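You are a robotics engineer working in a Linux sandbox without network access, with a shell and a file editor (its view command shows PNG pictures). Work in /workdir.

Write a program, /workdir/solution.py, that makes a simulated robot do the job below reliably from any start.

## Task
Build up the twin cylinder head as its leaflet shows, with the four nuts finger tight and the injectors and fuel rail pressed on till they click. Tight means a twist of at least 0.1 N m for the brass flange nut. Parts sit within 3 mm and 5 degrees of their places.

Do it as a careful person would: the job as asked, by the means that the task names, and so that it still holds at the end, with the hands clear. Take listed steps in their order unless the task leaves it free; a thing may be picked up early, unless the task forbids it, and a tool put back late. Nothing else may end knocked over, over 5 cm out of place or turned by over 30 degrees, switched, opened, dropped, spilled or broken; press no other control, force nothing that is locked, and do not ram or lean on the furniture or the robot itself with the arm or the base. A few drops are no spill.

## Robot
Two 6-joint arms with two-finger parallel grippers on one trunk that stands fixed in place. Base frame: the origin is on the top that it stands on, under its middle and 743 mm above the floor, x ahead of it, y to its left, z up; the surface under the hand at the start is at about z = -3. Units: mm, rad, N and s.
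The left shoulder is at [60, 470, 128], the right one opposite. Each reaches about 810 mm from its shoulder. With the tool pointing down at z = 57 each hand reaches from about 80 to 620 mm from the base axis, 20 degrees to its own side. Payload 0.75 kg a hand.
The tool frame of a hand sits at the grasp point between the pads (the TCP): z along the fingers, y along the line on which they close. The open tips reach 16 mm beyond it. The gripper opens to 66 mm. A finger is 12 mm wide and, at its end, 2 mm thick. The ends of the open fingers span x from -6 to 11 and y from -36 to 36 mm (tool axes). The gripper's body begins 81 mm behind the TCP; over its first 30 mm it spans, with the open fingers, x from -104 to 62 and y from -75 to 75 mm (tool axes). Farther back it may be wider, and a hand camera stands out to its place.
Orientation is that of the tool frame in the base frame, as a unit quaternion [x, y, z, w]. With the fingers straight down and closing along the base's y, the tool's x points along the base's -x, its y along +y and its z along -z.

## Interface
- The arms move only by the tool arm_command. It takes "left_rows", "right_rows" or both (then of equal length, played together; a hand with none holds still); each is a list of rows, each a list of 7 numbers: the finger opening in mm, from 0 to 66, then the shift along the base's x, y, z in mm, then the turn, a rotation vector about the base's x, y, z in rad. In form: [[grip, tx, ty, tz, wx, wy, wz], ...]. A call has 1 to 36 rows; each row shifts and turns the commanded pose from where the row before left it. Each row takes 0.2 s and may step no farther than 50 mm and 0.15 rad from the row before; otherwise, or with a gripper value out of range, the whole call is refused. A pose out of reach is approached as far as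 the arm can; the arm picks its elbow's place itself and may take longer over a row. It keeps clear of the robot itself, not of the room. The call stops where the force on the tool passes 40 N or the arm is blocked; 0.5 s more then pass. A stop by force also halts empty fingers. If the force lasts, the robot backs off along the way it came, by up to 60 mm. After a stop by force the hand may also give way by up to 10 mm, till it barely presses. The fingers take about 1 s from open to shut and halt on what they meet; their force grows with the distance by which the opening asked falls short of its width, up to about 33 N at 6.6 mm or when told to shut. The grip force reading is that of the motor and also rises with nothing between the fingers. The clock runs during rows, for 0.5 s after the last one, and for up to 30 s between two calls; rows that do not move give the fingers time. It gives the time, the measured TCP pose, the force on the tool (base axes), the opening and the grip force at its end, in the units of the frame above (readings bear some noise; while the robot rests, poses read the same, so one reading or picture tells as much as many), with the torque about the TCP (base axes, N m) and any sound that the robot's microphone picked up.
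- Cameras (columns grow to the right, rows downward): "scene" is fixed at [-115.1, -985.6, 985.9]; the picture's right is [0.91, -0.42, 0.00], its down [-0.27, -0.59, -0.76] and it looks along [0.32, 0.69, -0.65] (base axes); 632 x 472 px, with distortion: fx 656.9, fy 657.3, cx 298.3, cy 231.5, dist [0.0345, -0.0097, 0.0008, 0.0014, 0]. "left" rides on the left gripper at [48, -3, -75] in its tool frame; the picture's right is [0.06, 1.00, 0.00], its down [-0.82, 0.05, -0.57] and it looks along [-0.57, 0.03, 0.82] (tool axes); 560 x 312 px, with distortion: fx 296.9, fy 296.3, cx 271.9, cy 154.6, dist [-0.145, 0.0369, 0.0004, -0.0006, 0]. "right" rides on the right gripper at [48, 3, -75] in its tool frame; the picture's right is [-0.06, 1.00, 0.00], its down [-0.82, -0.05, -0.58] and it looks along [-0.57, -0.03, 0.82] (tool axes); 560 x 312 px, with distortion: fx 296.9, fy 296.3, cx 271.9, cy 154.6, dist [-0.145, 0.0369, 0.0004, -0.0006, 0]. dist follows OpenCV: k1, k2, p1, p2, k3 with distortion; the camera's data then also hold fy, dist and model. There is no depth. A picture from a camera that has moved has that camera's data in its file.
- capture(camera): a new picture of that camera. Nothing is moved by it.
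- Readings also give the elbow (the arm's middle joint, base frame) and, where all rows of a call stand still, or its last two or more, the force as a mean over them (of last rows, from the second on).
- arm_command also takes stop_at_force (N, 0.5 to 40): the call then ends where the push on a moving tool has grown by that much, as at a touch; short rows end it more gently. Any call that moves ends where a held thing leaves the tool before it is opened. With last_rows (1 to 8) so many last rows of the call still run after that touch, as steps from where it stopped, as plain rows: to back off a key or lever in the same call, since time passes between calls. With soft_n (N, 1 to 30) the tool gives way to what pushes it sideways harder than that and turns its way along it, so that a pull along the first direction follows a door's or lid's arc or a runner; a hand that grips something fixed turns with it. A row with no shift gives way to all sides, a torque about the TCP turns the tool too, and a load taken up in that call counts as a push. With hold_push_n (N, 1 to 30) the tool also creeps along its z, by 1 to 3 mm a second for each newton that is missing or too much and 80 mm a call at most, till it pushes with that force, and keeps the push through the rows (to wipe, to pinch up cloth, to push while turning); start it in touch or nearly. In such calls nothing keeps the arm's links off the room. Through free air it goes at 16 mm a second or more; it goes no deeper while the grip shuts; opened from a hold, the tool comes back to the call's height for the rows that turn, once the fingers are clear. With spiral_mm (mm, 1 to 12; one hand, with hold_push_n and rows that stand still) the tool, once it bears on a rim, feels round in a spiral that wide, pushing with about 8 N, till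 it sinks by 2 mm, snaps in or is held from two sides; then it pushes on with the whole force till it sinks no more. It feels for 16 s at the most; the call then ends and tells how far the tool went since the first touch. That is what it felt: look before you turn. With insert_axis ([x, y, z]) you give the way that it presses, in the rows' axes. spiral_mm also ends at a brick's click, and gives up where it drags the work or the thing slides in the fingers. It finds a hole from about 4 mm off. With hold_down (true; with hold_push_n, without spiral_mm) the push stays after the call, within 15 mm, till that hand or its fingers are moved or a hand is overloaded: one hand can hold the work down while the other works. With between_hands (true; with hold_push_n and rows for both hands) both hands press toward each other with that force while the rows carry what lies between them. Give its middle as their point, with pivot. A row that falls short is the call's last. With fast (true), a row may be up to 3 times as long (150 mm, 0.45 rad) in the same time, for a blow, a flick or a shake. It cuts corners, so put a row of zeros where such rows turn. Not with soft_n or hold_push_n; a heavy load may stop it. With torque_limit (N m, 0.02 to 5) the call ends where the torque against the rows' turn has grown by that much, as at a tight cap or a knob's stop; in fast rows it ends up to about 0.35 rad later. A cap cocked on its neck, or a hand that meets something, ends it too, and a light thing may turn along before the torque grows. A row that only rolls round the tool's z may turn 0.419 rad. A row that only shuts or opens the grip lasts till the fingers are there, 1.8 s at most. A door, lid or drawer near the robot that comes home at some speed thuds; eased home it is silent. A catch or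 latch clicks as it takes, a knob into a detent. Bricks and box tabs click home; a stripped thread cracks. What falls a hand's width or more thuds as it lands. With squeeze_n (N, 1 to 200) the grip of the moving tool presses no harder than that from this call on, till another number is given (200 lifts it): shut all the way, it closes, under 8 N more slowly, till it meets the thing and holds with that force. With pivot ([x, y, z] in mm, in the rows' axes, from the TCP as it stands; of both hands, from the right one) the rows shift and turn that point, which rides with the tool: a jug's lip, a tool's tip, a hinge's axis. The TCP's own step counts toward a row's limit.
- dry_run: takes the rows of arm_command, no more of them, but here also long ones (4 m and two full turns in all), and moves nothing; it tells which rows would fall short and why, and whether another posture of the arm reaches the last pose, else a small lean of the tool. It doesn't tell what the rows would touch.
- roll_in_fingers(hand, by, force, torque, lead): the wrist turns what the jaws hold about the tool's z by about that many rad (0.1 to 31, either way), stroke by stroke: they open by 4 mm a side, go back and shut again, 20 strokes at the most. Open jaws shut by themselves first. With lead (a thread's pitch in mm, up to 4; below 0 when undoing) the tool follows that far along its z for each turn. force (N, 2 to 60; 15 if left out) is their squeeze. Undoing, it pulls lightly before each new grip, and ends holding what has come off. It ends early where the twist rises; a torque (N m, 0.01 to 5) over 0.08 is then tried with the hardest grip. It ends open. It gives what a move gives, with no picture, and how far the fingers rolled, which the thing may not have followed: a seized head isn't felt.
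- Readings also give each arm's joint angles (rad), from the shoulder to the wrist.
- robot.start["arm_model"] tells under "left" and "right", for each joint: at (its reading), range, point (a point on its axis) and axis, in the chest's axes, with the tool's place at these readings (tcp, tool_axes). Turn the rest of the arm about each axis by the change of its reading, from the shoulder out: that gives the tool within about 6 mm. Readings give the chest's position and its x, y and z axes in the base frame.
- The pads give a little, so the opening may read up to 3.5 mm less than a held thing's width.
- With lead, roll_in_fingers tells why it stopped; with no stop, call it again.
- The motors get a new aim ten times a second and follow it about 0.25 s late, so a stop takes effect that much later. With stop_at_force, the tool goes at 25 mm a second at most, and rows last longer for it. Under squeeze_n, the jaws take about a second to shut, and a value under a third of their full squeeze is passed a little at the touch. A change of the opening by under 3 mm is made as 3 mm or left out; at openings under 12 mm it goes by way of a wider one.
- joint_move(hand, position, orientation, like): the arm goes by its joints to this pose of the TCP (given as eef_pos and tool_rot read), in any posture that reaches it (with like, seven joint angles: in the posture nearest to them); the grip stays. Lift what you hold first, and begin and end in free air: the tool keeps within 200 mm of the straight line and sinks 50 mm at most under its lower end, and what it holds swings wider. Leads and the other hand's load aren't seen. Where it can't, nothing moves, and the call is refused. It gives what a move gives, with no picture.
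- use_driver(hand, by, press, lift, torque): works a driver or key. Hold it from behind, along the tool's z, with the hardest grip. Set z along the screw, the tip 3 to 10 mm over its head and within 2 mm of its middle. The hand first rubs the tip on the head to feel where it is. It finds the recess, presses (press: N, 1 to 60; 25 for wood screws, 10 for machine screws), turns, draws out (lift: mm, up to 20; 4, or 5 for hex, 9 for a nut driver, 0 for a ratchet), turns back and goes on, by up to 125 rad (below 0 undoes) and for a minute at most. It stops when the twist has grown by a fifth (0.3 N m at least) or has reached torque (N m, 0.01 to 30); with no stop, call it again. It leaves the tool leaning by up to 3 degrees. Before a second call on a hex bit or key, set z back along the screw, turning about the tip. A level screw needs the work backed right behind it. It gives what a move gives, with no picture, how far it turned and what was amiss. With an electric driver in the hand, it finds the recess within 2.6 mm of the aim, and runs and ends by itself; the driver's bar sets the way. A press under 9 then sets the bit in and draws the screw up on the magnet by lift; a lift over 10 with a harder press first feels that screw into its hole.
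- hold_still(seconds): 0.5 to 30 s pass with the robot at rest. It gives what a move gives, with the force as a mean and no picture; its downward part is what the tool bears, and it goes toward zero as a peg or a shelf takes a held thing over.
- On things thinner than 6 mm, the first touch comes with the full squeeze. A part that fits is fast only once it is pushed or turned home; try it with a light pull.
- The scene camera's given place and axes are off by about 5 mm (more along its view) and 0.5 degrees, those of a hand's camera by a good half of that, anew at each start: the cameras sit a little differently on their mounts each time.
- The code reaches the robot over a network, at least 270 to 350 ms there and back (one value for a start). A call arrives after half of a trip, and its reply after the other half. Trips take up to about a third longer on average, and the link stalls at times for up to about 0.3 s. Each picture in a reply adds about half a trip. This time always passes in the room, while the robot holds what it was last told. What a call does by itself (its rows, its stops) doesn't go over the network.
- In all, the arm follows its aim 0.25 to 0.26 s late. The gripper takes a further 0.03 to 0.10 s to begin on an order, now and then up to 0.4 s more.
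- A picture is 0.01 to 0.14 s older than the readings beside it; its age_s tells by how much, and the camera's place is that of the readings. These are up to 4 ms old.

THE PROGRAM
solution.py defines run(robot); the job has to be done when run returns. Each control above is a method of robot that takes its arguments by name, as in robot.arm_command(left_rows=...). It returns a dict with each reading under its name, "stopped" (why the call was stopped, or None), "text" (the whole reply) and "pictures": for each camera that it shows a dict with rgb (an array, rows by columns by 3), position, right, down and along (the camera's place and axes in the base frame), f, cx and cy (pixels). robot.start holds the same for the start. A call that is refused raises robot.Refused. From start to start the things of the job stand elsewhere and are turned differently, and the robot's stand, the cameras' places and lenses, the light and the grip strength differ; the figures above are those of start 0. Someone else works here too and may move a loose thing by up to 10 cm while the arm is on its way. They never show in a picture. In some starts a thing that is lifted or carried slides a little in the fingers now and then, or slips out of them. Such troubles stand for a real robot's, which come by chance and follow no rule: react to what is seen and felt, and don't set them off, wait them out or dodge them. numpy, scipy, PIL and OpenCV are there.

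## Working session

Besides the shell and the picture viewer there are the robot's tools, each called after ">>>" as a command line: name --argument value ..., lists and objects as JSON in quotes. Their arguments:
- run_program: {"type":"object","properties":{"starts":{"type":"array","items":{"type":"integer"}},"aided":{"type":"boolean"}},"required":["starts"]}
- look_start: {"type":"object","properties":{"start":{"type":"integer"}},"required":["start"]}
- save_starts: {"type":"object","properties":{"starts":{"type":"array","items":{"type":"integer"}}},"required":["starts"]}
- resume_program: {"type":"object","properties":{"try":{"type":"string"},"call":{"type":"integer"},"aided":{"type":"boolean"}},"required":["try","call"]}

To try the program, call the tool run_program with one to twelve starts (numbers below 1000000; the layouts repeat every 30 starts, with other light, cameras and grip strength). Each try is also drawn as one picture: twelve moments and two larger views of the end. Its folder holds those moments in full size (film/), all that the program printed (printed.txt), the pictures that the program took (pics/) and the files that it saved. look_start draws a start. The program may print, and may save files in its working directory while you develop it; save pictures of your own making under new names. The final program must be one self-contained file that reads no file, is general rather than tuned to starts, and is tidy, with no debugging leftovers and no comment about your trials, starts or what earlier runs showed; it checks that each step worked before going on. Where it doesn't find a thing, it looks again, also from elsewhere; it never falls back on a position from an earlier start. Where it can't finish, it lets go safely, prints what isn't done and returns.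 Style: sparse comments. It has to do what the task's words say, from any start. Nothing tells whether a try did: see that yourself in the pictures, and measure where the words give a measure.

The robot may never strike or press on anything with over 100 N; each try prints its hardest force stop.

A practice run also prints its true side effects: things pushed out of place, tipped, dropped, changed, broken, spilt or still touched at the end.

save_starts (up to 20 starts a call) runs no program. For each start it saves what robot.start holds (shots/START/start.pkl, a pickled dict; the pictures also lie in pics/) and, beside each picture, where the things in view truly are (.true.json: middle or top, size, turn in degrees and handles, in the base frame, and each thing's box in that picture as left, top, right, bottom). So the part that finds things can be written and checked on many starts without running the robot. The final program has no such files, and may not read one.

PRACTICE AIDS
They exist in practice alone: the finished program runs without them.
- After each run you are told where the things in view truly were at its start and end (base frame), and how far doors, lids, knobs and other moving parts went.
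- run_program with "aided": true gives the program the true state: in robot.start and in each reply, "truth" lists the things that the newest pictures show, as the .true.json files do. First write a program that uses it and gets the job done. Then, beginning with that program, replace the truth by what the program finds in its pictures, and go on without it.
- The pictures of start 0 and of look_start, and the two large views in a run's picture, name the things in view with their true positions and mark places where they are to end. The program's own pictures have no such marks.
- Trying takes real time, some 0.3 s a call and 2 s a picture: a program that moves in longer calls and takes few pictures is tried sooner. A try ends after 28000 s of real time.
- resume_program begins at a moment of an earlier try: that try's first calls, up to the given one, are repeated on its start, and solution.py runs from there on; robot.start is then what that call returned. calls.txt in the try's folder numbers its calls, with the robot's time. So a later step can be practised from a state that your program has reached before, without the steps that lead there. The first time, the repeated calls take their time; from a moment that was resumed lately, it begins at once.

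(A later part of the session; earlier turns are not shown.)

```bash
cd /workdir && cat src/b_pic.py
```

```text
# ---------------------------------------------------------------- pictures

STEEL, DARK, BRASS, GREEN, RED = range(5)
WAYS = 8


def camera_pose(data):
    T = shift(*data["position"])
    T[:3, :3] = Rotation.from_matrix(np.array([data["right"], data["down"], data["along"]]).T).as_matrix()
    return T


def finger_sections(gap):
    """Corners of one finger (on the +y side) in sections from its tip to its root."""
    sections = [(TIP_Z, -2.5, 8.5, 0.0, 1.0), (-20, -13, 19, 1.5, 13), (-48, -23, 27, 3, 22),
                (-58, -26, 33, 4, 25), (-68, -28, 35, 5, 25), (-80, -25, 25, 5, 25)]
    return np.array([grid([x0, x1], [gap / 2 + y0, gap / 2 + y1], [z]) for z, x0, x1, y0, y1 in sections])


def sample(image, uv):
    flat = np.asarray(uv, np.float32).reshape(-1, 1, 2)
    parts = [cv2.remap(image, flat[i:i + 30000], None, cv2.INTER_LINEAR) for i in range(0, len(flat), 30000)]
    return np.concatenate(parts).reshape(np.shape(uv)[:-1] + image.shape[2:])


class Picture:
    def __init__(self, data, kin=None, gap=OPEN):
        self.rgb = np.asarray(data["rgb"], np.uint8)
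        self.focal = np.array([data["f"], data.get("fy", data["f"])])
        self.centre = np.array([data["cx"], data["cy"]])
        self.dist = np.array(data.get("dist", np.zeros(5)), float)
        self.kin, self.gap = kin, gap
        self.camera, self.tool = camera_pose(data), None
        self.marks = []
        self.clear = np.ones(self.rgb.shape[:2], np.uint8)
        if kin:
            self.q = kin.read_joints(self.camera @ inv(kin.mount))
            self.slack = np.zeros(6)
            self.update()
            self.mask_fingers()

    def update(self):
        self.tool, self.camera = self.kin.true_poses(self.q + self.slack)

    def mask_fingers(self):
        self.clear[:] = 0
        self.clear[1:-1, 1:-1] = 1
        corners = finger_sections(self.gap)[:5]
        fine = np.concatenate([np.linspace(a, b, 4) for a, b in zip(corners, corners[1:])])
        for side in (1, -1):
            uv = self.project(apply(self.tool, fine * [1, side, 1]))
            for a, b in zip(uv, uv[1:]):
                cv2.fillConvexPoly(self.clear, cv2.convexHull(np.vstack([a, b]).round().astype(np.int32)), 0)
        self.clear = cv2.erode(self.clear, np.ones((3, 3)))

    @property
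    @functools.lru_cache(4)
    def smooth(self):
        return cv2.GaussianBlur(self.rgb.astype(np.float32), (0, 0), 0.7)

    @property
    @functools.lru_cache(2)
    def grey(self):
        return self.smooth.mean(2)

    @property
    def eye(self):
        return self.camera[:3, 3]

    def pixels(self, local):
        x = local[..., :2] / np.maximum(local[..., 2:], 1e-3)
        r2 = np.minimum((x * x).sum(-1, keepdims=True), 2.5)
        k1, k2, p1, p2, k3 = self.dist
        skew = np.array([p2, p1])
        x = np.clip(x, -9, 9)
        x = x * (1 + r2 * (k1 + r2 * (k2 + r2 * k3)) + 2 * (x @ skew)[..., None]) + r2 * skew
        return x * self.focal + self.centre

    def project(self, points):
        return self.pixels((points - self.eye) @ self.camera[:3, :3])

    def rays(self, uv):
        x = ((np.asarray(uv, float) - self.centre) / self.focal).reshape(-1, 1, 2)
        x = cv2.undistortPointsIter(x, np.eye(3), self.dist, None, None, (cv2.TERM_CRITERIA_COUNT, 12, 0))[:, 0]
        return (np.c_[x, np.ones(len(x))] @ self.camera[:3, :3].T).reshape(np.shape(uv)[:-1] + (3,))

    def hit(self, uv, z):
        """Where the rays through these pixels meet the level z."""
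        rays = self.rays(uv)
        return self.eye + rays * (z - self.eye[2]) / np.minimum(rays[..., 2:], -1e-3)

    def sees(self, points):
        return sample(self.clear, self.project(points)) > 0.99

    def dark_spots(self):
        """Pixel outlines of the round dark spots on light ground."""
        ground = cv2.morphologyEx(self.grey, cv2.MORPH_CLOSE, cv2.getStructuringElement(cv2.MORPH_ELLIPSE, (31, 31)))
        dark = ((self.grey < 0.62 * ground) & (ground > 50)).astype(np.uint8)
        spots = []
        for outline in cv2.findContours(dark, cv2.RETR_LIST, cv2.CHAIN_APPROX_NONE)[0]:
            area = cv2.contourArea(outline)
            if len(outline) >= 8 and 6 < area < 900:
                _, (a, b), _ = cv2.fitEllipse(outline)
                if area > 0.85 * np.pi * a * b / 4 and b < 3 * a:
                    spots.append(outline[:, 0].astype(float))
        return spots

    def hole_centre(self, T, radius, start=None):
        """Exact pixel of a dark disc's middle that should lie at pose T, or None if it isn't wholly seen."""
        middle = self.project(T[:3, 3])
        circle = ring(1, 24)
        spokes = self.project(apply(T, circle * radius)) - middle
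        if norm(spokes).min() < 1.8:
            return None
        uv = middle if start is None else start
        reach = np.linspace(0.45, 1.55, 34)
        basis = circle + EZ
        for _ in range(4):
            at = uv + spokes[:, None] * reach[:, None]
            values = sample(self.grey, at)
            rise = np.maximum(np.gradient(values, axis=1), 0) ** 3 + 1e-9
            edge = rise @ reach / rise.sum(1)
            fit = np.linalg.lstsq(basis, edge, rcond=None)[0]
            uv = uv + fit[0] * (spokes[0] - spokes[12]) / 2 + fit[1] * (spokes[6] - spokes[18]) / 2
        whole = sample(self.clear, at).min() > 0.99 and np.all(values[:, 0] < 0.8 * values[:, -1])
        return uv if whole and np.std(edge - basis @ fit) < 0.05 and abs(fit[2] - 1) < 0.17 else None


def ramp(values, start, end):
    return np.clip((values - start) / (end - start), 0, 1)


@functools.lru_cache(6)
def evidence(picture, slack):
    """Maps (0 to 255) of edges by their direction, then of the tones as they differ from the mat."""
    if slack > 1:
        maps = evidence(picture, 1).copy()
        for layer in maps[:WAYS]:
            layer[:] = cv2.blur(cv2.dilate(layer, np.ones((2 * slack - 1,) * 2)), (3, 3)) * picture.clear
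        return maps
    level = cv2.blur(picture.grey, (7, 7))[..., None] + 40
    gx, gy = (cv2.Sobel(picture.smooth, -1, i, 1 - i) / 8 / level for i in (1, 0))
    xx, xy, yy = (cv2.transform(a * b, np.ones((1, 3))) for a, b in ((gx, gx), (gx, gy), (gy, gy)))
    strength = np.sqrt(xx + yy) + 1e-6
    crest = ramp(strength / cv2.dilate(strength, np.ones((3, 3))), 0.35, 0.8) * ramp(strength, 0.02, 0.12)
    cos, sin = (xx - yy) / strength ** 2, 2 * xy / strength ** 2
    maps = [crest * ramp(float(c) * cos + float(s) * sin, 0.3, 0.8) for c, s, _ in ring(1, WAYS)]
    r, g, b = np.log((picture.smooth + 10) / (picture.kin.mat + 10)).transpose(2, 0, 1)
    maps += [ramp(r, 0.1, 0.35) * ramp(b - g, -0.15, 0) * ramp(r - g, 0.6, 0.45) * ramp(r - g, -0.15, -0.05),
             ramp(g, 0, -0.4) * ramp(r - g, 0.6, 0.45),
             ramp(r - b, 0.15, 0.35) * ramp(b - g, -0.02, -0.12) * ramp(r - g, 0.75, 0.6) * ramp(r - g, -0.05, 0.05),
             ramp(g - np.maximum(r, b), 0.05, 0.2) * ramp(g, -0.5, -0.2),
             ramp(r - g, 0.35, 0.6)]
    return (255 * np.array(maps)).astype(np.uint8) * picture.clear


def finger_tips(pictures):
    """Pixels of the two open fingertips, from pictures with different things behind them."""
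    first = pictures[0]
    light = np.log(np.percentile([p.grey for p in pictures], 60, axis=0).astype(np.float32) + 10)
    tips = []
    for side in (1, -1):
        y = side * OPEN / 2
        tip = np.array([TIP_X, y, TIP_Z])
        corners = tip + [[-10.3, side * 0.7, -16], [-5.15, 0, 0], [5.15, 0, 0], [9.3, side * 5.6, -16]]
        uv = first.project(apply(first.tool, corners))
        points = np.vstack([np.linspace(a, b, 12)[1:-1] for a, b in zip(uv, uv[1:])])
        normals = np.repeat(unit(np.diff(uv, axis=0))[:, ::-1] * [1, -1], 10, axis=0)
        normals *= np.sign(((points - uv.mean(0)) * normals).sum(1))[:, None]
        offset = np.zeros(2)
        for span, step, depth in ((26, 1.0, 2.0), (1.5, 0.1, 0.7)):
            tries = offset + grid(*[np.arange(-span, span + step / 2, step)] * 2)
            at = points + tries[:, None]
            image = light if step == 1.0 else np.exp(light)
            contrast = sample(image, at + depth * normals) - sample(image, at - depth * normals)
            offset = tries[np.sqrt(np.maximum(contrast, 0)).sum(1).argmax()]
        tips.append((tip, first.project(apply(first.tool, tip)) + offset))
    return tips


# ---------------------------------------------------------------- the head, and calibration on it
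# Lengths of the head and its parts are for size 1 and are multiplied by the size seen.
# Head frame: origin in the middle of the deck, x away from the manifold, y toward the gear.

MARKS = np.vstack([grid([-37, 37], [-68, 0, 68], [0]), grid([-75], [-40, 40], [-35.7])])
MARK_RADII = np.array([4.55] * 6 + [7.3] * 2)
DECK_HEIGHT = 80.0


class Head:
    """The head's pose and size, found together with the errors of both arms."""

    def __init__(self):
        self.state = None  # x, y, z, yaw, size
        self.pictures = []
        self.tips = {}

    @property
    def size(self):
        return self.state[4]

    @property
    def pose(self):
        return shift(*self.state[:3]) @ turn(2, self.state[3])

    @property
    def bench(self):
        return self.state[2] - DECK_HEIGHT * self.size

    def at(self, x=0.0, y=0.0, z=0.0):
        return self.pose @ shift(*(self.size * np.array([x, y, z])))

    def match(self, picture):
        """Look for the pattern of the deck's holes anywhere in a picture: (rough state, mark pixels)."""
        found = []
        for outline in picture.dark_spots():
            flat = picture.hit(outline, DECK_HEIGHT - 5)
            width = np.sqrt(cv2.contourArea(flat[:, :2].astype(np.float32)) / np.pi)
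            if 2.3 < width < 8 and norm(flat[0] - picture.eye) < 600:
                found.append(outline.mean(0))
        if len(found) < 5:
            return None
        found = np.array(found)
        seen = np.array([picture.hit(found, DECK_HEIGHT - 5 + z)[:, :2] @ [1, 1j] for z in MARKS[:, 2]])
        model = MARKS[:, :2] @ [1, 1j]
        best = (0, None, None, None)
        for i, k in itertools.combinations(range(6), 2):
            factor = (seen[0][:, None] - seen[0]) / (model[i] - model[k])
            for a, b in np.argwhere((np.abs(np.abs(factor) - 1) < 0.2) & (np.abs(np.angle(factor)) < 0.7)):
                origin = seen[0, a] - factor[a, b] * model[i]
                if self.state is not None and abs(origin - self.state[:2] @ [1, 1j]) > 34:
                    continue
                miss = np.abs((origin + factor[a, b] * model)[:, None] - seen)
                score = np.maximum(0, 1 - (miss.min(1) / 6) ** 2).sum()
                if score > best[0]:
                    best = (score, origin, factor[a, b], miss)
        score, origin, factor, miss = best
        if score < (5.2 if self.state is None else 4.2):
            return None
        state = np.array([origin.real, origin.imag, DECK_HEIGHT - 5, np.angle(factor), abs(factor)])
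        return state, {m: found[miss[m].argmin()] for m in range(len(MARKS)) if miss[m].min() < 6}

    def observe(self, picture, search=False):
        """Measure the marks in a picture; without search only where they are expected."""
        state, starts = self.state, dict.fromkeys(range(len(MARKS)))
        if search:
            state, starts = self.match(picture) or (state, {})
        marks = []
        for m, start in starts.items():
            T = shift(*state[:3]) @ turn(2, state[3]) @ shift(*(MARKS[m] * state[4]))
            uv = picture.hole_centre(T, MARK_RADII[m] * state[4], start)
            if uv is not None:
                marks.append((m, uv))
        if len(marks) < (4 if search else 1):
            return False
        picture.marks = marks
        if self.state is None:
            self.state = state
        if picture not in self.pictures:
            self.pictures.append(picture)
        return True

    def linearise(self, picture):
        """Pixel misses of a picture's marks, and how they change with the head's state and the arm's errors."""
        _, camera, twists = picture.kin.true_poses(picture.q, True)
        points = apply(self.pose, MARKS[[m for m, _ in picture.marks]] * self.size)
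        local = apply(inv(camera), points)
        uv = picture.pixels(local)
        slope = np.stack([picture.pixels(local + 1e-3 * row) - uv for row in camera[:3, :3]], -1) / 1e-3
        offsets = points - self.state[:3]
        by_head = np.stack(np.broadcast_arrays(EX, EY, EZ, np.cross(EZ, offsets), offsets / self.size), -1)
        by_arm = -(twists[:, :3] + np.cross(twists[:, 3:], points[:, None])).transpose(0, 2, 1)
        miss = np.array([seen for _, seen in picture.marks]) - uv
        return miss.ravel(), (slope @ by_head).reshape(-1, 5), (slope @ by_arm).reshape(-1, len(twists))

    def adjust(self, rounds=2):
        """Bundle adjustment over all pictures of the head."""
        kins = list(self.tips)
        n = len(kins[0].spread)
        spread = np.concatenate([[200, 200, 10, 1, 0.1]] + [k.spread for k in kins])
        for left in range(rounds - 1, -1, -1):
            value = np.concatenate([[0, 0, self.bench + 5, 0, self.size - 1]] + [k.error for k in kins])
            normal, pull = np.diag(spread ** -2.0), -value / spread ** 2
            for picture in self.pictures:
                miss, by_head, by_arm = self.linearise(picture)
                cols = np.r_[0:5, 5 + n * kins.index(picture.kin) + np.arange(n)]
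                joints = by_arm[:, picture.kin.joint_rows] * 6e-4  # the encoders' steps
                rest = miss
                for _ in range(2):
                    noise = 0.04 + np.repeat(norm(rest.reshape(-1, 2)) ** 2, 2) * 0.2 / 9 ** left
                    weight = np.linalg.inv(np.diag(noise) + joints @ joints.T)
                    rest = noise * (weight @ miss)
                picture.slack = np.clip(6e-4 * joints.T @ weight @ miss, -.002, .002)
                J = np.c_[by_head, by_arm]
                normal[np.ix_(cols, cols)] += J.T @ weight @ J
                pull[cols] += J.T @ weight @ miss
            for number, kin in enumerate(kins):
                picture, tips = self.tips[kin]
                tool, camera, twists = kin.true_poses(picture.q, True)
                cols = kin.tool_at + np.arange(6)
                for tip, seen in tips:
                    point = apply(tool, tip)
                    uv = picture.pixels(apply(inv(camera), point))
                    drift = twists[cols, :3] + np.cross(twists[cols, 3:], point)
                    J = (picture.pixels(apply(inv(camera), point - 1e-5 * drift)) - uv).T / 1e-5
                    at = 5 + n * number + cols
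                    normal[np.ix_(at, at)] += J.T @ J / 0.3 ** 2
                    pull[at] += J.T @ (seen - uv) / 0.3 ** 2
            step = spread * np.linalg.solve(normal * np.outer(spread, spread), pull * spread)
            self.state = self.state + step[:5]
            for number, kin in enumerate(kins):
                kin.error = kin.error + step[5 + n * number:][:n]
        for picture in self.pictures:
            picture.update()
```

```bash
cd /workdir && cat src/c_arm.py src/d_shape.py
```

```text
# ---------------------------------------------------------------- moving an arm

JOINT_STIFFNESS = np.array([43, 265, 227, 10, 37, 10]) * 1e3  # N mm per rad
JOINT_SAG = np.array([0, 25, 4, 10, 4, 0]) * 1e-3
ENCODER_STEP = 1.53e-3


class Setback(Exception):
    """A step didn't work."""


class Arm:
    def __init__(self, robot, hand):
        self.robot, self.hand = robot, hand
        start = robot.start
        tool = shift(*start[hand + "_eef_pos"])
        tool[:3, :3] = Rotation.from_quat(start[hand + "_tool_rot"]).as_matrix()
        self.kin = Kinematics(hand, start["chest position"], inv(tool) @ camera_pose(start["pictures"][hand]))
        self.note(start)
        self.aim = self.q.copy()  # where the joints would rest without friction
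        self.grip = OPEN

    def note(self, reply):
        self.q = np.delete(reply[self.hand + "_joint angles"], 2)
        self.gap = reply[self.hand + "_finger_gap"]
        self.reply = reply
        return reply

    @property
    def pose(self):
        return self.kin.true_pose(self.q)

    def friction(self, q):
        """How far each joint trails its aim."""
        return np.array([1.4, 7.5 + 10.5 * self.kin.loads(q)[1], 7, 1.3, 3, 1.3]) * 1e-3

    def command(self, aim):
        return self.kin.read_pose(aim - JOINT_SAG * self.kin.loads(aim))

    def send(self, aims, grip=None, **options):
        """Play these aims of the motors, one a row."""
        self.grip = self.grip if grip is None else float(np.clip(grip, 0, OPEN))
        rows, last = [], self.command(self.aim)
        for aim in aims:
            pose = self.command(aim)
            step = between(last, pose)
            pieces = int(max(norm(step[:3]) / 49, norm(step[3:]) / 0.148)) + 1
            rows += [[self.grip, *(step / pieces).tolist()]] * pieces
            last = pose
        for i in range(0, len(rows), 36):
            reply = self.note(self.robot.arm_command(**{self.hand + "_rows": rows[i:i + 36]}, **options))
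            if reply["stopped"]:
                self.aim = self.q + JOINT_SAG * self.kin.loads(self.q)
                return reply
        self.aim = aims[-1].copy()
        return reply

    def follow(self, path, grip=None, free=True, **options):
        """Go through these joint readings, leading each joint by its friction."""
        aims, at, way = [], self.q.copy(), np.zeros(6)
        turned = self.q.copy()
        for q in path:
            moves = np.abs(q - at) > 0.6 * ENCODER_STEP
            turned = np.where(moves & (np.sign(q - at) != way), at, turned)
            way = np.where(moves, np.sign(q - at), way)
            if not aims and len(path) > 1:
                aims.append(np.where(way, at + way * self.friction(at), self.aim))
            at = np.where(moves | (np.sign(q - at) == way), q, at)
            aims.append(np.where(way, at + way * self.friction(q), self.aim))
        reply = self.send(aims, grip, **options)
        if free and not reply["stopped"]:
            slid = way * (self.q - turned) > 1.5 * ENCODER_STEP
            slid |= way * (self.aim - self.q) > self.friction(self.q)
            surprise = slid * (self.q + way * self.friction(self.q) - self.aim)
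            self.aim += surprise * (0.55 if norm(self.kin.jacobian(self.q)[:3] @ surprise) < 2.5 else 0.9)
        return reply

    def line(self, goal, stride=30.0, start=None):
        """Joint readings along a straight line to a true pose, or None where it leaves the reach."""
        start = self.pose if start is None else start
        step = between(start, goal)
        count = int(max(norm(step[:3]), 300 * norm(step[3:])) / stride) + 1
        path = [self.kin.solve(moved(start, step * (i + 1) / count)) for i in range(count)]
        return None if any(q is None for q in path) else path

    def swing(self, goal, start=None, pace=1.0):
        """Joint readings along an even turn of all joints."""
        start = self.q if start is None else start
        poses = [self.kin.read_pose(q) for q in np.linspace(start, goal, 5)]
        steps = np.array([between(a, b) for a, b in zip(poses, poses[1:])])
        count = int(4 * max(norm(steps[:, :3]).max() / 44, norm(steps[:, 3:]).max() / 0.14) / pace) + 1
        shares = np.r_[np.arange(1, count), count - 0.25, count, count] / count
        return [start + share * (goal - start) for share in shares]

    def settle(self, goal, within=0.6, level=1.0):
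        """Creep up to a true pose in free air."""
        q = self.kin.solve(goal)
        for attempt in range(5):
            miss = between(self.pose, goal) / (1 + 0.12 * attempt)
            if q is None or (norm(miss[:2]) < within and abs(miss[2]) < level and norm(miss[3:]) < 0.015):
                break
            self.follow([q])

    def set_grip(self, grip, **options):
        return self.send([self.aim], grip, **options)

    def look(self):
        return Picture(self.robot.capture(camera=self.hand)["pictures"][self.hand], self.kin, self.gap)

    def posture(self, point, roll=0.0, lean=0.0, sway=0.0):
        """Tool pointing down at a point, leaned away from the shoulder and sideways, and rolled."""
        way = point[:2] - self.kin.shoulder[:2]
        return (shift(*point) @ turn(2, np.arctan2(way[1], way[0])) @ turn(1, -lean) @ turn(0, sway) @ DOWN
                @ turn(2, self.kin.side * roll))

    def around(self, heading, reach, z):
        """A point by its place round the shoulder; headings count toward the other arm."""
        return np.r_[self.kin.shoulder[:2] + reach * np.array([np.cos(heading), self.kin.side * np.sin(heading)]), z]

    def view(self, posture, distance, slant=0.36):
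        """Draw a posture back till its point lies in the clear part of the hand's picture."""
        return posture @ shift(*-(self.kin.mount[:3, 3] + distance * np.array([-np.sin(slant), 0, np.cos(slant)])))


# ---------------------------------------------------------------- shapes, and fitting them to pictures

def lathe(*profile, sides=24):
    """Corners of a body of revolution about z, from (radius, height) pairs."""
    return np.vstack([ring(radius, sides, z) for radius, z in profile])


class Shape:
    """Convex solids and rims of holes, sampled along their edges and over their faces."""

    def __init__(self, size, solids, rims=(), spacing=2.0):
        hulls = [ConvexHull(points * size) for points, _ in solids]
        self.planes = [np.unique(h.equations.round(4), axis=0) for h in hulls]
        self.solids = [h.points[h.vertices] for h in hulls]
        self.corners = np.vstack(self.solids)
        self.middle = (self.corners.min(0) + self.corners.max(0)) / 2
        self.radius = norm(self.corners - self.middle).max()
        edges, tones, faces, random = [], [], [], np.random.default_rng(0)
        for number, (hull, (_, tone)) in enumerate(zip(hulls, solids)):
            normals, own = hull.equations[:, :3], []
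            for i, k in itertools.product(range(len(normals)), range(3)):
                other = hull.neighbors[i, k]
                if i < other and normals[i] @ normals[other] < 0.9999:
                    a, b = hull.points[np.delete(hull.simplices[i], k)]
                    count = int(norm(b - a) / spacing) + 1
                    own += [(a + (b - a) * (n + .5) / count, (b - a) / count, normals[i], normals[other])
                            for n in range(count)]
            own = np.array(own)
            edges.append(own[self.outside(own[:, 0], number)])
            tones += [tone] * len(edges[-1])
            a, b, c = hull.points[hull.simplices].transpose(1, 0, 2)
            area = np.cumsum(norm(np.cross(b - a, c - a)) / 2)
            which = np.searchsorted(area, np.arange(0, area[-1], 2 * spacing ** 2))
            points = np.einsum("nk,knd->nd", random.dirichlet([1, 1, 1], len(which)), np.array([a, b, c])[:, which])
            faces.append(np.c_[points, normals[which], np.full(len(which), tone)][self.outside(points, number)])
        faces = np.vstack(faces)
        for T, radius in rims:
            points = apply(T, ring(radius, 20)) * size
            normal = np.tile(T[:3, 2], (20, 1))
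            edges.append(np.stack([points, (np.roll(points, -1, 0) - np.roll(points, 1, 0)) / 2, normal, normal], 1))
            tones += [DARK] * 20
            if radius < 10:
                faces = faces[norm(faces[:, :3] - T[:3, 3] * size) > radius * size]
        self.edges, self.tones, self.faces = np.vstack(edges), np.array(tones), faces
        bend = (self.edges[:, 2] * self.edges[:, 3]).sum(1)
        self.sharp = (bend < 0.6) | (bend > 0.9999)

    def outside(self, points, number):
        return np.all([(points @ p[:, :3].T + p[:, 3]).max(1) > (0.02 if n != number else -1)
                       for n, p in enumerate(self.planes)], axis=0)

    def unhidden(self, points, eye):
        free = np.ones(len(points), bool)
        for planes in self.planes:
            near = points @ planes[:, :3].T + planes[:, 3] + 0.1
            rate = (eye - points) @ planes[:, :3].T
            crossing = -near / (rate + 1e-9)
            free &= np.where(rate < 0, crossing, 0).max(1) > np.where(rate < 0, 1, crossing).min(1)
        return free

    def seen_edges(self, picture, pose):
        """Points, steps and weights of the edge pieces that a picture would show."""
        eye = apply(inv(pose), picture.eye)
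        views = unit(eye - self.edges[:, :1])
        facing = (self.edges[:, 2:] * views).sum(2)
        front = facing > 0
        lit = (front & ((2 * facing[..., None] * self.edges[:, 2:] - views) @ pose[2, :3] > 0.2)).any(1)
        shown = np.flatnonzero((front[:, 0] != front[:, 1]) | (front[:, 0] & self.sharp))
        shown = shown[self.unhidden(self.edges[shown, 0], eye)]
        return self.edges[shown, 0], self.edges[shown, 1], np.where(lit | (self.tones != STEEL), 1, 0.3)[shown]

    def seen_faces(self, picture, pose):
        """Points, tones and weights of the surface; metal shows its tone only where it mirrors the lights."""
        eye = apply(inv(pose), picture.eye)
        points, normals, tones = self.faces[:, :3], self.faces[:, 3:6], self.faces[:, 6].astype(int)
        views = unit(eye - points)
        facing = (views * normals).sum(1)
        lit = (2 * facing[:, None] * normals - views) @ pose[2, :3] > 0.3
        weights = facing * np.where(lit, 1, np.array([0.02, 0.3, 0.3, 1, 1])[tones]) * np.where(tones == DARK, 0.4, 1)
        shown = np.flatnonzero(facing > 0.3)
        shown = shown[self.unhidden(points[shown], eye)]
        return points[shown], tones[shown], weights[shown]


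def trace(picture, pose, points, steps):
    """Pixels, normals and lengths of edge pieces."""
    uv = picture.project(apply(pose, points))
    along = picture.project(apply(pose, points + 0.1 * steps)) - uv
    return uv, unit(along)[:, ::-1] * [1, -1], 10 * norm(along)


def agreement(shape, picture, pose, shifts=np.zeros((1, 3)), slack=1, most=400):
    """How well a picture shows the shape at each shifted pose (0 to 1), and what share of it is in view."""
    points, steps, worth = shape.seen_edges(picture, pose)
    _, normals, lengths = trace(picture, pose, points, steps)
    ways = np.round(np.arctan2(normals[:, 1], normals[:, 0]) * WAYS / np.pi).astype(int) % WAYS
    faces, tones, weights = shape.seen_faces(picture, pose)
    maps, shares = evidence(picture, slack), []
    height, width = picture.clear.shape
    for spots, layers, weight in (faces, WAYS + tones, weights), (points, ways, worth * lengths):
        some = np.searchsorted(np.cumsum(weight), (np.arange(most) + 0.5) * weight.sum() / most)
        some, weight = np.unique(some[some < len(spots)], return_counts=True)
        spots = apply(pose, spots[some])
        uv = picture.project(spots)
        slope = np.stack([picture.project(spots + e) - uv for e in np.eye(3)], -1).astype(np.float32)
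        u, v = ((uv[:, i, None] + 0.5 + slope[:, i] @ shifts.T).astype(np.int32) for i in (0, 1))
        cells = np.clip(v, 0, height - 1) * width + np.clip(u, 0, width - 1)
        in_view = weight @ picture.clear.ravel()[cells] / most
        shares.append(weight @ maps.ravel()[cells + layers[some, None] * height * width] / 255 / most
                      / np.maximum(in_view, 0.3))
    return shares[1] * (0.25 + 0.75 * shares[0]), in_view


def edge_offsets(picture, uv, normals, reach):
    """Distance and contrast of the likeliest edge along each normal."""
    offsets = np.arange(-reach - 1, reach + 1.01, 0.5)
    at = uv[:, None] + normals[:, None] * offsets[:, None]
    side = (normals[:, ::-1] * [1, -1])[:, None]
    values = sum(sample(picture.smooth, at + s * side) for s in (-1, 0, 1)) / 3
    slope = norm(values[:, 2:] - values[:, :-2]) / (values.mean((1, 2))[:, None] + 40)
    offsets = offsets[1:-1]
    peak = np.pad((slope[:, 1:-1] >= slope[:, :-2]) & (slope[:, 1:-1] > slope[:, 2:]), ((0, 0), (1, 1)))
    peak &= sample(picture.clear, at[:, 1:-1]) > 0.99
    merit = peak * slope / (slope + 0.15) * np.exp(-(offsets / reach) ** 2)
    rows, best = np.arange(len(uv)), np.clip(merit.argmax(1), 1, len(offsets) - 2)
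    a, b, c = (slope[rows, best + i] for i in (-1, 0, 1))
    return offsets[best] + 0.25 * np.clip((c - a) / (2 * b - a - c + 1e-9), -1, 1), b * peak[rows, best]


def refine(shape, pictures, pose, spread, axes=np.eye(3), reaches=(5, 4, 3, 2, 2)):
    """Move a pose till the shape's edges lie on the pictures'; spread is what may be off, in the given axes."""
    freedom = np.kron(np.eye(2), axes) * spread
    total = np.zeros(6)
    for reach in reaches:
        middle = apply(pose, shape.middle)
        rows, misses, weights = [], [], []
        for picture in pictures:
            points, steps, worth = shape.seen_edges(picture, pose)
            uv, normals, lengths = trace(picture, pose, points, steps)
            miss, contrast = edge_offsets(picture, uv, normals, reach)
            points = apply(pose, points)
            slope = np.stack([((picture.project(points + 0.01 * e) - uv) * normals).sum(1) for e in np.eye(3)], 1) * 100
            rows.append(np.c_[slope, np.cross(points - middle, slope)] @ freedom)
            misses.append(miss)
            weight = worth * lengths * np.minimum(contrast / 0.15, 1) ** 2
            weights.append(weight / (10 + weight.sum() / 20))
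        rows, misses, weights = np.vstack(rows), np.concatenate(misses), np.concatenate(weights)
        step = np.zeros(6)
        for width in (0.8 * reach, 0.5 * reach, 0.35 * reach):
            weighted = rows.T * weights / (1 + ((misses - rows @ step) / width) ** 2) ** 2
            step = np.linalg.solve(weighted @ rows + np.eye(6), weighted @ misses - total)
        total += step
        step = freedom @ step
        pose = shift(*(middle + step[:3])) @ spin(step[3:]) @ shift(*-middle) @ pose
    return pose


def search(shape, picture, poses, reach, axes=np.eye(3)[:2], keep=1):
    """The likeliest of these poses, each shifted along two axes by up to reach."""
    scale = picture.focal[0] / norm(apply(poses[0], shape.middle) - picture.eye)
    slack = int(np.clip(max(shape.radius / 25, reach / 12) * scale + 0.5, 1, 3))
    pace = 1.2 * slack / scale
    shifts = grid(*[pace * np.arange(-int(reach / pace), int(reach / pace) + 1)] * 2) @ axes
    shifts = shifts[norm(shifts) <= reach]
    found = []
    for pose in poses:
        scores = agreement(shape, picture, pose, shifts, slack, 120)[0] * (1 - 0.05 * (norm(shifts) / reach) ** 2)
        found.append((scores.max(), shift(*shifts[scores.argmax()]) @ pose))
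    return [pose for _, pose in sorted(found, key=lambda f: -f[0])[:keep]]
```

```bash
cd /workdir/dev && for f in build.py wrap.py setup1.py xp.py e4.py; do echo "#### $f"; cat $f; done
```

```text
#### build.py
import sys,glob
src=''.join(open(f).read() for f in sorted(glob.glob('/workdir/src/*.py')))
open('/workdir/dev/sol.py','w').write(src.rstrip()+'\n')
if len(sys.argv)>1:
    src+='\n'+open('/workdir/dev/wrap.py').read()+'\n'+open(sys.argv[1]).read()
open('/workdir/solution.py','w').write(src.rstrip()+'\n')
compile(src,'solution.py','exec')
#### wrap.py
import pickle, time, traceback, sys, os
np.set_printoptions(precision=2,suppress=True,linewidth=200)
_dev=open('dev.txt','w')
LOG=[]; TRUTH={}; T0=time.time(); NOW=[0]
def D(*a):
    print(f'[{len(LOG)-1} t={NOW[0]:.0f} r={time.time()-T0:.0f}]',*[round(float(x),2) if isinstance(x,(float,np.floating)) else x for x in a],file=_dev,flush=True)
def TAG(tag,**k): LOG[-1][3].update(tag=tag,**k)
class Proxy:
    def __init__(s,robot):
        s._r=robot; s.start=robot.start; s.Refused=robot.Refused; s.truth=robot.start.get('truth')
        LOG.append(('start',{},s.pack(robot.start),{}))
    def pack(s,r):
        r=dict(r); r['pictures']={c:{**p,'rgb':cv2.imencode('.png',p['rgb'][...,::-1])[1]} for c,p in r.get('pictures',{}).items()}; return r
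    def __getattr__(s,n):
        def f(**k):
            r=getattr(s._r,n)(**k)
            LOG.append((n,k,s.pack(r),{})); NOW[0]=r.get('t',NOW[0]); s.truth=r.get('truth')
            ex={a:b for a,b in r.items() if not a.startswith(('left_','right_','chest','left joints','right joints')) and a not in('t','text','truth','pictures','taken','stops so far') and b is not None}
            if ex: D('  !',n,ex)
            return r
        return f
def guarded(fn,robot):
    try: fn(Proxy(robot))
    except Exception: D(traceback.format_exc()); print(traceback.format_exc()[-400:])
    D('end cpu',time.process_time())
    pickle.dump(LOG,open('log.pkl','wb'))
#### setup1.py
SURVEY=[(1.2,560,.55),(0.8,570,.6),(0.35,570,.6),(-0.1,560,.55),(-0.3,400,.55),(0.25,400,.55),(0.8,400,.55),(1.33,400,.55),(1.45,290,.4),(0.65,290,.4),(-0.15,290,.4)]
VIEWS=[(2.6,.6,0),(1.5,.3,-.3),(1.5,.7,.3),(0,.5,0),(0,-.1,.3),(0,0.1,-.3),(-1.5,.2,.2),(-1.5,.7,-.2)]
def go(a,T,**k):
    q=a.kin.solve(T)
    if q is None: D('unreach'); return False
    a.follow(a.swing(q),**k); return True
def park(a,roll=0): go(a,a.posture(a.around(0.2,280,330),roll,.2))
def setup(robot):
    arms=[Arm(robot,h) for h in SIDE]; head=Head(); pics={}
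    for a in arms: pics[a]=[Picture(robot.start['pictures'][a.hand],a.kin)]
    park(arms[1],1.5)
    for a in arms:
        for h,r,l in (SURVEY if a is arms[0] else SURVEY[::-1]):
            if go(a,a.posture(a.around(h,r,330),2.85,l)): pics[a].append(a.look()); TAG('survey')
        head.tips[a.kin]=(pics[a][0],finger_tips(pics[a]))
        D([len(p.marks) if head.observe(p,True) else 0 for p in pics[a]])
        if head.state is None: D('NO HEAD'); park(a,0); continue
        head.adjust(4); D(head.state)
        c=head.at(-10)[:3,3]
        go(a,a.posture(a.around(1.0,400,330),2.85,.3))
        for roll,lean,sway in VIEWS:
            for extra in np.arange(0,.8,.1):
                P=a.posture(c,roll*.95,lean+extra,sway)
                for d in range(170,330,10):
                    T=a.view(P,d,.42)
                    if T[2,3]>190: break
                q=a.kin.solve(T)
                if q is not None and abs(q[5]-roll)<1.5: break
            if go(a,T):
                p=a.look(); TAG('cal'); pics[a].append(p)
                ok=head.observe(p,True); D(roll,lean+extra,d,len(p.marks))
                if ok: head.adjust(2)
        go(a,a.posture(a.around(1.0,400,330),-1,.3)); park(a,0)
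        for p in pics[a]: head.observe(p)
        head.adjust(3); D(head.state,head.bench,a.kin.error[a.kin.joint_rows]*57.3)
    return arms,head,pics
def all_truth():
    out=[]
    for l in LOG[::-1]:
        for t in l[2].get('truth') or []:
            if not any(o['name']==t['name'] and norm(np.subtract(o['centre'],t['centre']))<4 for o in out): out.append(t)
    return out
#### xp.py
def load(robot):
    global arms,head,TR,K,START,R
    R=robot
    s=robot.start; key=np.r_[s['pictures']['left']['f'],s['pictures']['left']['cx'],s['left_eef_pos']]
    idx=pickle.load(open('/workdir/cache/index.pkl','rb')); START=min(idx,key=lambda k:norm(idx[k]-key))
    c=pickle.load(open(f'/workdir/cache/{START}.pkl','rb'))
    arms=[Arm(robot,h) for h in SIDE]; head=Head(); head.state=c['state']; TR=c['truth']; K=head.size
    for a in arms: a.kin.error=c['err'][a.hand]
    D('start',START,head.state); return arms
def go(a,T,**k):
    q=a.kin.solve(T)
    if q is None: D('unreach',a.kin.read_joints(T)); raise Setback('unreach')
    return a.follow(a.swing(q),**k)
def ln(a,T,stride=30,**k):
    p=a.line(T,stride)
    if p is None: D('unreach line',a.kin.read_joints(T)); raise Setback('unreach')
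    return a.follow(p+p[-1:],**k)
def park(a,roll=0): go(a,a.posture(a.around(0.2,280,330),roll,.2))
def high(a,T):
    q=a.kin.read_joints(T); r=norm(T[:2,3]-a.kin.shoulder[:2]); w=T[:2,3]-a.kin.shoulder[:2]
    return a.posture(a.around(a.kin.side*np.arctan2(w[1],w[0]),min(r,470),240),np.clip(q[5],-2.8,2.8),.15)
def transit(a,T,grip=None):
    go(a,high(a,a.pose)); go(a,high(a,T),grip=grip); go(a,T)
def best(a,Ts):
    Ts=[T for T in Ts if a.kin.solve(T) is not None and a.kin.solve(shift(z=40)@T) is not None]
    return min(Ts,key=lambda T:abs(a.kin.solve(T)[5]))
def things(name,a):
    return sorted([t for t in TR if name in t['name']],key=lambda t:norm(np.array(t['centre'][:2])-a.kin.shoulder[:2]))
def S(a,label,name=None):
    r=a.reply; h=a.hand; P=a.pose; s=''
    if name and R.truth:
        c=[t for t in R.truth if name in t['name']]
        if c:
            t=min(c,key=lambda t:norm(t['centre']-P[:3,3])); s=f"| {name} head {apply(inv(head.pose),t['centre']).round(1)} tool {apply(inv(P),t['centre']).round(1)} yaw {t['yaw']} tilt {t['tilt']}"
    D(label,'tcp',apply(inv(head.pose),P[:3,3]).round(1),'F',r.get(h+'_mean force') or r[h+'_force'],'M',r[h+'_moment'],'gap',a.gap,r[h+'_grasp_force'],s)
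def now(a,t):
    c=[x for x in R.truth if x['name']==t['name']]
    return min(c,key=lambda x:norm(np.subtract(x['centre'],t['centre'])))
def pick(a,T,width,name,back=50,**k):
    transit(a,T@shift(z=-back),grip=min(66,width+20)); a.settle(T@shift(z=-back)); a.look()
    ln(a,T@shift(z=-3),15); a.settle(T); S(a,'at',name)
    a.set_grip(0,**k); a.look(); S(a,'shut',name)
    ln(a,shift(z=50)@T,15); a.look(); S(a,'lifted',name)
def press(a,F,n=3,**k):
    q0=a.q.copy(); dq=a.kin.jacobian(q0).T@np.r_[F,0,0,0]/JOINT_STIFFNESS
    goal=q0+dq+np.clip(dq/.002,-1,1)*a.friction(q0)
    return a.send([a.aim+(goal-a.aim)*(i+1)/n for i in range(n)]+[goal]*2,**k)
#### e4.py
exec(open('/workdir/dev/xp.py').read())
def frame(x,z,p):
    T=shift(*p); T[:3,:3]=np.array([x,np.cross(z,x),z]).T; return T
def inj_pose(t):
    y=np.radians(t['yaw']-90); u=np.array([np.cos(y),np.sin(y),0]); c=np.cross(EZ,u)
    return frame(c,u,np.r_[t['centre'][:2],head.bench+10*K]-4.3*c-33*K*u)
def inj_grasps(): return [shift(4*K,0,41*K)@turn(0,-l)@turn(2,np.pi/2+k*np.pi)@DOWN@shift(-TIP_X,0,-10) for l in (.95,) for k in (1,)]
def rail_pose(t):
    y=np.radians(t['yaw']); x=np.array([np.cos(y),np.sin(y),0]); z=-np.cross(EZ,x)
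    return frame(x,z,np.r_[t['centre'][:2],head.bench+8*K]+6*K*z)
def plan_inj(a,t,y):
    P=inj_pose(t)
    for g in inj_grasps():
        G=head.at(-75,y,-35.7)@turn(2,np.pi/2+.3)
        if all(a.kin.solve(x) is not None for x in(P@g,P@g@shift(z=-50),G@g,shift(z=60)@G@g)): return P,g,G
def plan_rail(a,t):
    P=rail_pose(t); G=head.at(-75,0,38)@turn(2,np.pi/2); out=[]
    for l in (-.7,-.5,-.3,.3,.5,.7):
        for k in (0,1):
            g=turn(2,l)@turn(0,-np.pi/2)@turn(2,k*np.pi)@DOWN@shift(-TIP_X,0,-12)
            qs=[a.kin.solve(x) for x in(P@g,P@g@shift(z=-50),G@g,shift(z=60)@G@g,G@g@shift(z=-40))]
            if all(q is not None for q in qs): out.append((abs(qs[2][3]),P,g,G,qs[2],l))
    return min(out,key=lambda o:o[0])[1:] if out else None
def stairs(a,name,fs):
    for f in fs:
        r=press(a,[0,0,-f]); S(a,f'press{f}',name)
def fuel(robot,L,a):
    park(L)
    for t,y in zip(things('injector',a),(40,-40)):
        P,g,G=plan_inj(a,t,y); pick(a,P@g,30,'injector'); G=G@g; D(a.kin.solve(G))
        transit(a,shift(z=50)@G); a.look(); S(a,'above','injector')
        ln(a,shift(z=6)@G,15); a.settle(shift(z=4)@G); a.look(); S(a,'hover','injector')
        for z in (-1,-4,-7,-10,-13):
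            a.follow([a.kin.solve(shift(z=z)@G)],free=False); S(a,f'z{z}','injector')
            if a.pose[2,3]-G[2,3]-z>4: break
        a.aim0=a.aim; a.send([a.q]); a.set_grip(44); S(a,'open','injector'); ln(a,a.pose@shift(z=-50),15); a.look(); S(a,'away','injector')
        g=shift(4*K,0,41*K)@turn(2,np.pi/2)@DOWN
        for k in (0,1):
            A,B=[head.at(-75,y,-35.7-6)@turn(2,w)@g@turn(2,k*np.pi)@shift(-TIP_X,0,-10) for w in(np.pi/2+.3,np.pi)]
            qa,qb=a.kin.solve(A),a.kin.solve(B)
            if qa is not None and qb is not None and abs(qa[5]-qb[5])<2: break
        transit(a,shift(z=50)@A); a.look(); ln(a,shift(z=2)@A,15); a.settle(A); S(a,'at','injector'); a.set_grip(0); S(a,'shut','injector')
        ln(a,shift(z=12)@A); ln(a,shift(z=12)@B); a.settle(shift(z=10)@B); a.look(); S(a,'turned','injector'); ln(a,B,5,free=False); S(a,'in','injector')
        stairs(a,'injector',(5,10,15,20,25,30)); a.send([a.q]); a.set_grip(42); ln(a,shift(z=50)@B); a.look(); S(a,'done','injector')
    t=things('rail',a)[0]; P,g,G,q,l=plan_rail(a,t); D(q,l); pick(a,P@g,16,'rail'); G=G@g
    transit(a,shift(z=80)@G); a.look(); S(a,'above','rail'); D(a.q)
    ln(a,shift(z=8)@G,15); a.settle(shift(z=6)@G); a.look(); S(a,'hover','rail')
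    for z in (1,-2,-5,-8,-12,-16,-20,-25):
        a.follow([a.kin.solve(shift(z=z)@G)],free=False); S(a,f'z{z}','rail')
        if a.pose[2,3]-G[2,3]-z>8: break
    a.look(); a.send([a.q]); a.set_grip(34); S(a,'open','rail'); ln(a,a.pose@shift(z=-40),15); a.look(); S(a,'away','rail'); robot.capture(camera='scene')
    go(a,shift(z=90)@a.pose)
    for y in (40,-40):
        B=best(a,[head.at(-75,y,46)@turn(2,np.pi/2+k*np.pi)@DOWN@shift(-TIP_X,0,-16) for k in(0,1)])
        if y>0: transit(a,shift(z=40)@B,grip=0)
        else: go(a,shift(z=15)@B)
        a.look(); ln(a,shift(z=5)@B); a.settle(shift(z=4)@B); ln(a,shift(z=-6)@B,free=False); S(a,'on','rail')
        stairs(a,'rail',(5,10,15,20,25,30,33)); a.look(); ln(a,shift(z=15)@B)
    ln(a,shift(z=60)@B); a.set_grip(66); a.look(); S(a,'done','rail'); park(a); robot.capture(camera='scene')
def stroke(a,q6,grip=None,dz=0,**k):
    n=int(abs(q6-a.aim[5])/.41)+1; d=(q6-a.aim[5])/n; C=a.command(a.aim)
    if grip is not None: a.grip=grip
    r=a.note(R.arm_command(**{a.hand+'_rows':[[a.grip,0,0,dz/n,*(C[:3,2]*d*a.kin.side)]]*n},**k))
    if r['stopped']: a.aim=a.q+JOINT_SAG*a.kin.loads(a.q)
    else:
        a.aim[5]=q6; a.aim+=np.linalg.solve(a.kin.jacobian(a.q),[0,0,dz,0,0,0])
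    return r
def nuts(robot,L,Rr):
    park(Rr); a=L
    t=things('camshaft',a)[0]; D(t)
    C=shift(*t['centre'])@turn(2,np.radians(t['yaw']))
    opts=[shift(-11*K,0,9)@turn(2,k*np.pi)@DOWN@shift(-TIP_X) for k in range(2)]
    P=head.at(0,0,28.7)@turn(2,-np.pi/2)@shift(-12*K)
    opts=[g for g in opts if a.kin.solve(C@g) is not None and a.kin.solve(P@g) is not None]
    g=min(opts,key=lambda g:abs(a.kin.solve(C@g)[5]-a.kin.solve(P@g)[5]))
    pick(a,C@g,35,'camshaft'); G=P@g
    transit(a,shift(z=70)@G); a.look(); S(a,'above','camshaft')
    ln(a,shift(z=45)@G,15); a.settle(shift(z=42)@G); a.look(); S(a,'hover','camshaft')
    for z in (20,5,0,-4,-8):
        a.follow([a.kin.solve(shift(z=z)@G)]*2,free=False); S(a,f'z{z}','camshaft')
    a.set_grip(44); S(a,'open','camshaft'); ln(a,shift(z=65)@G,15); a.look(); S(a,'away','camshaft')
    go(a,high(a,a.pose)); park(a); a=Rr
    t=things('cap',a)[0]
    T=best(a,[shift(*t['centre'][:2],t['foot_top_z'][1]+2)@turn(2,np.radians(t['yaw']+90)+k*np.pi)@DOWN@shift(-TIP_X) for k in range(2)])
    pick(a,T,19,'cap')
    G=best(a,[head.at(0,-94,28.7+19.1)@shift(z=2)@turn(2,k*np.pi)@DOWN@shift(-TIP_X) for k in range(2)])
    transit(a,shift(z=60)@G); a.look(); S(a,'above','cap')
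    ln(a,shift(z=34)@G,15); a.settle(shift(z=32)@G); a.look(); S(a,'hover','cap')
    for z in (26,23,20,15,10,5,0,-3):
        a.follow([a.kin.solve(shift(z=z)@G)]*2,free=False); S(a,f'z{z}','cap')
    a.look(); a.set_grip(30); S(a,'open','cap'); ln(a,shift(z=65)@G,15); a.look(); S(a,'away','cap')
    for i,t in enumerate(things('nut',a)[:2]):
        T=best(a,[shift(*t['centre'][:2],t['foot_top_z'][0]+19.5)@turn(2,np.radians(t['yaw'])+k*np.pi/3)@DOWN for k in range(6)])
        pick(a,T,13,'nut')
        G=a.posture((head.at([-22.7,22.7][i],-94,55.5)@shift(z=19.5))[:3,3],-2.6)
        transit(a,shift(z=30)@G); ln(a,shift(z=6)@G,15); a.settle(shift(z=4)@G); a.look(); S(a,'hover','nut')
        for z in (0,-2):
            a.follow([a.kin.solve(shift(z=z)@G)]*2,free=False); S(a,f'z{z}','nut')
        for k in range(9):
            r=stroke(a,2.63,dz=-1.0 if i else 0,torque_limit=.2); S(a,f'fwd {a.q[5]}','nut')
            if r['stopped']: break
            a.set_grip(24); stroke(a,-2.606)
            if not i: a.follow([a.kin.solve(shift(z=-1-k*1.04)@G)])
            a.set_grip(0); S(a,'shut','nut')
        for k in range(3):
            stroke(a,a.aim[5]+.02); a.send([a.aim]*2); S(a,f'more {a.q[5]} {a.aim[5]:.3f}','nut')
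        a.set_grip(24); ln(a,shift(z=30)@a.pose,15); a.look(); S(a,'away','nut')
def main(robot):
    L,Rr=load(robot)
    (nuts if START in (1,2,23) else fuel)(robot,L,Rr)
def run(robot): guarded(main,robot)
```

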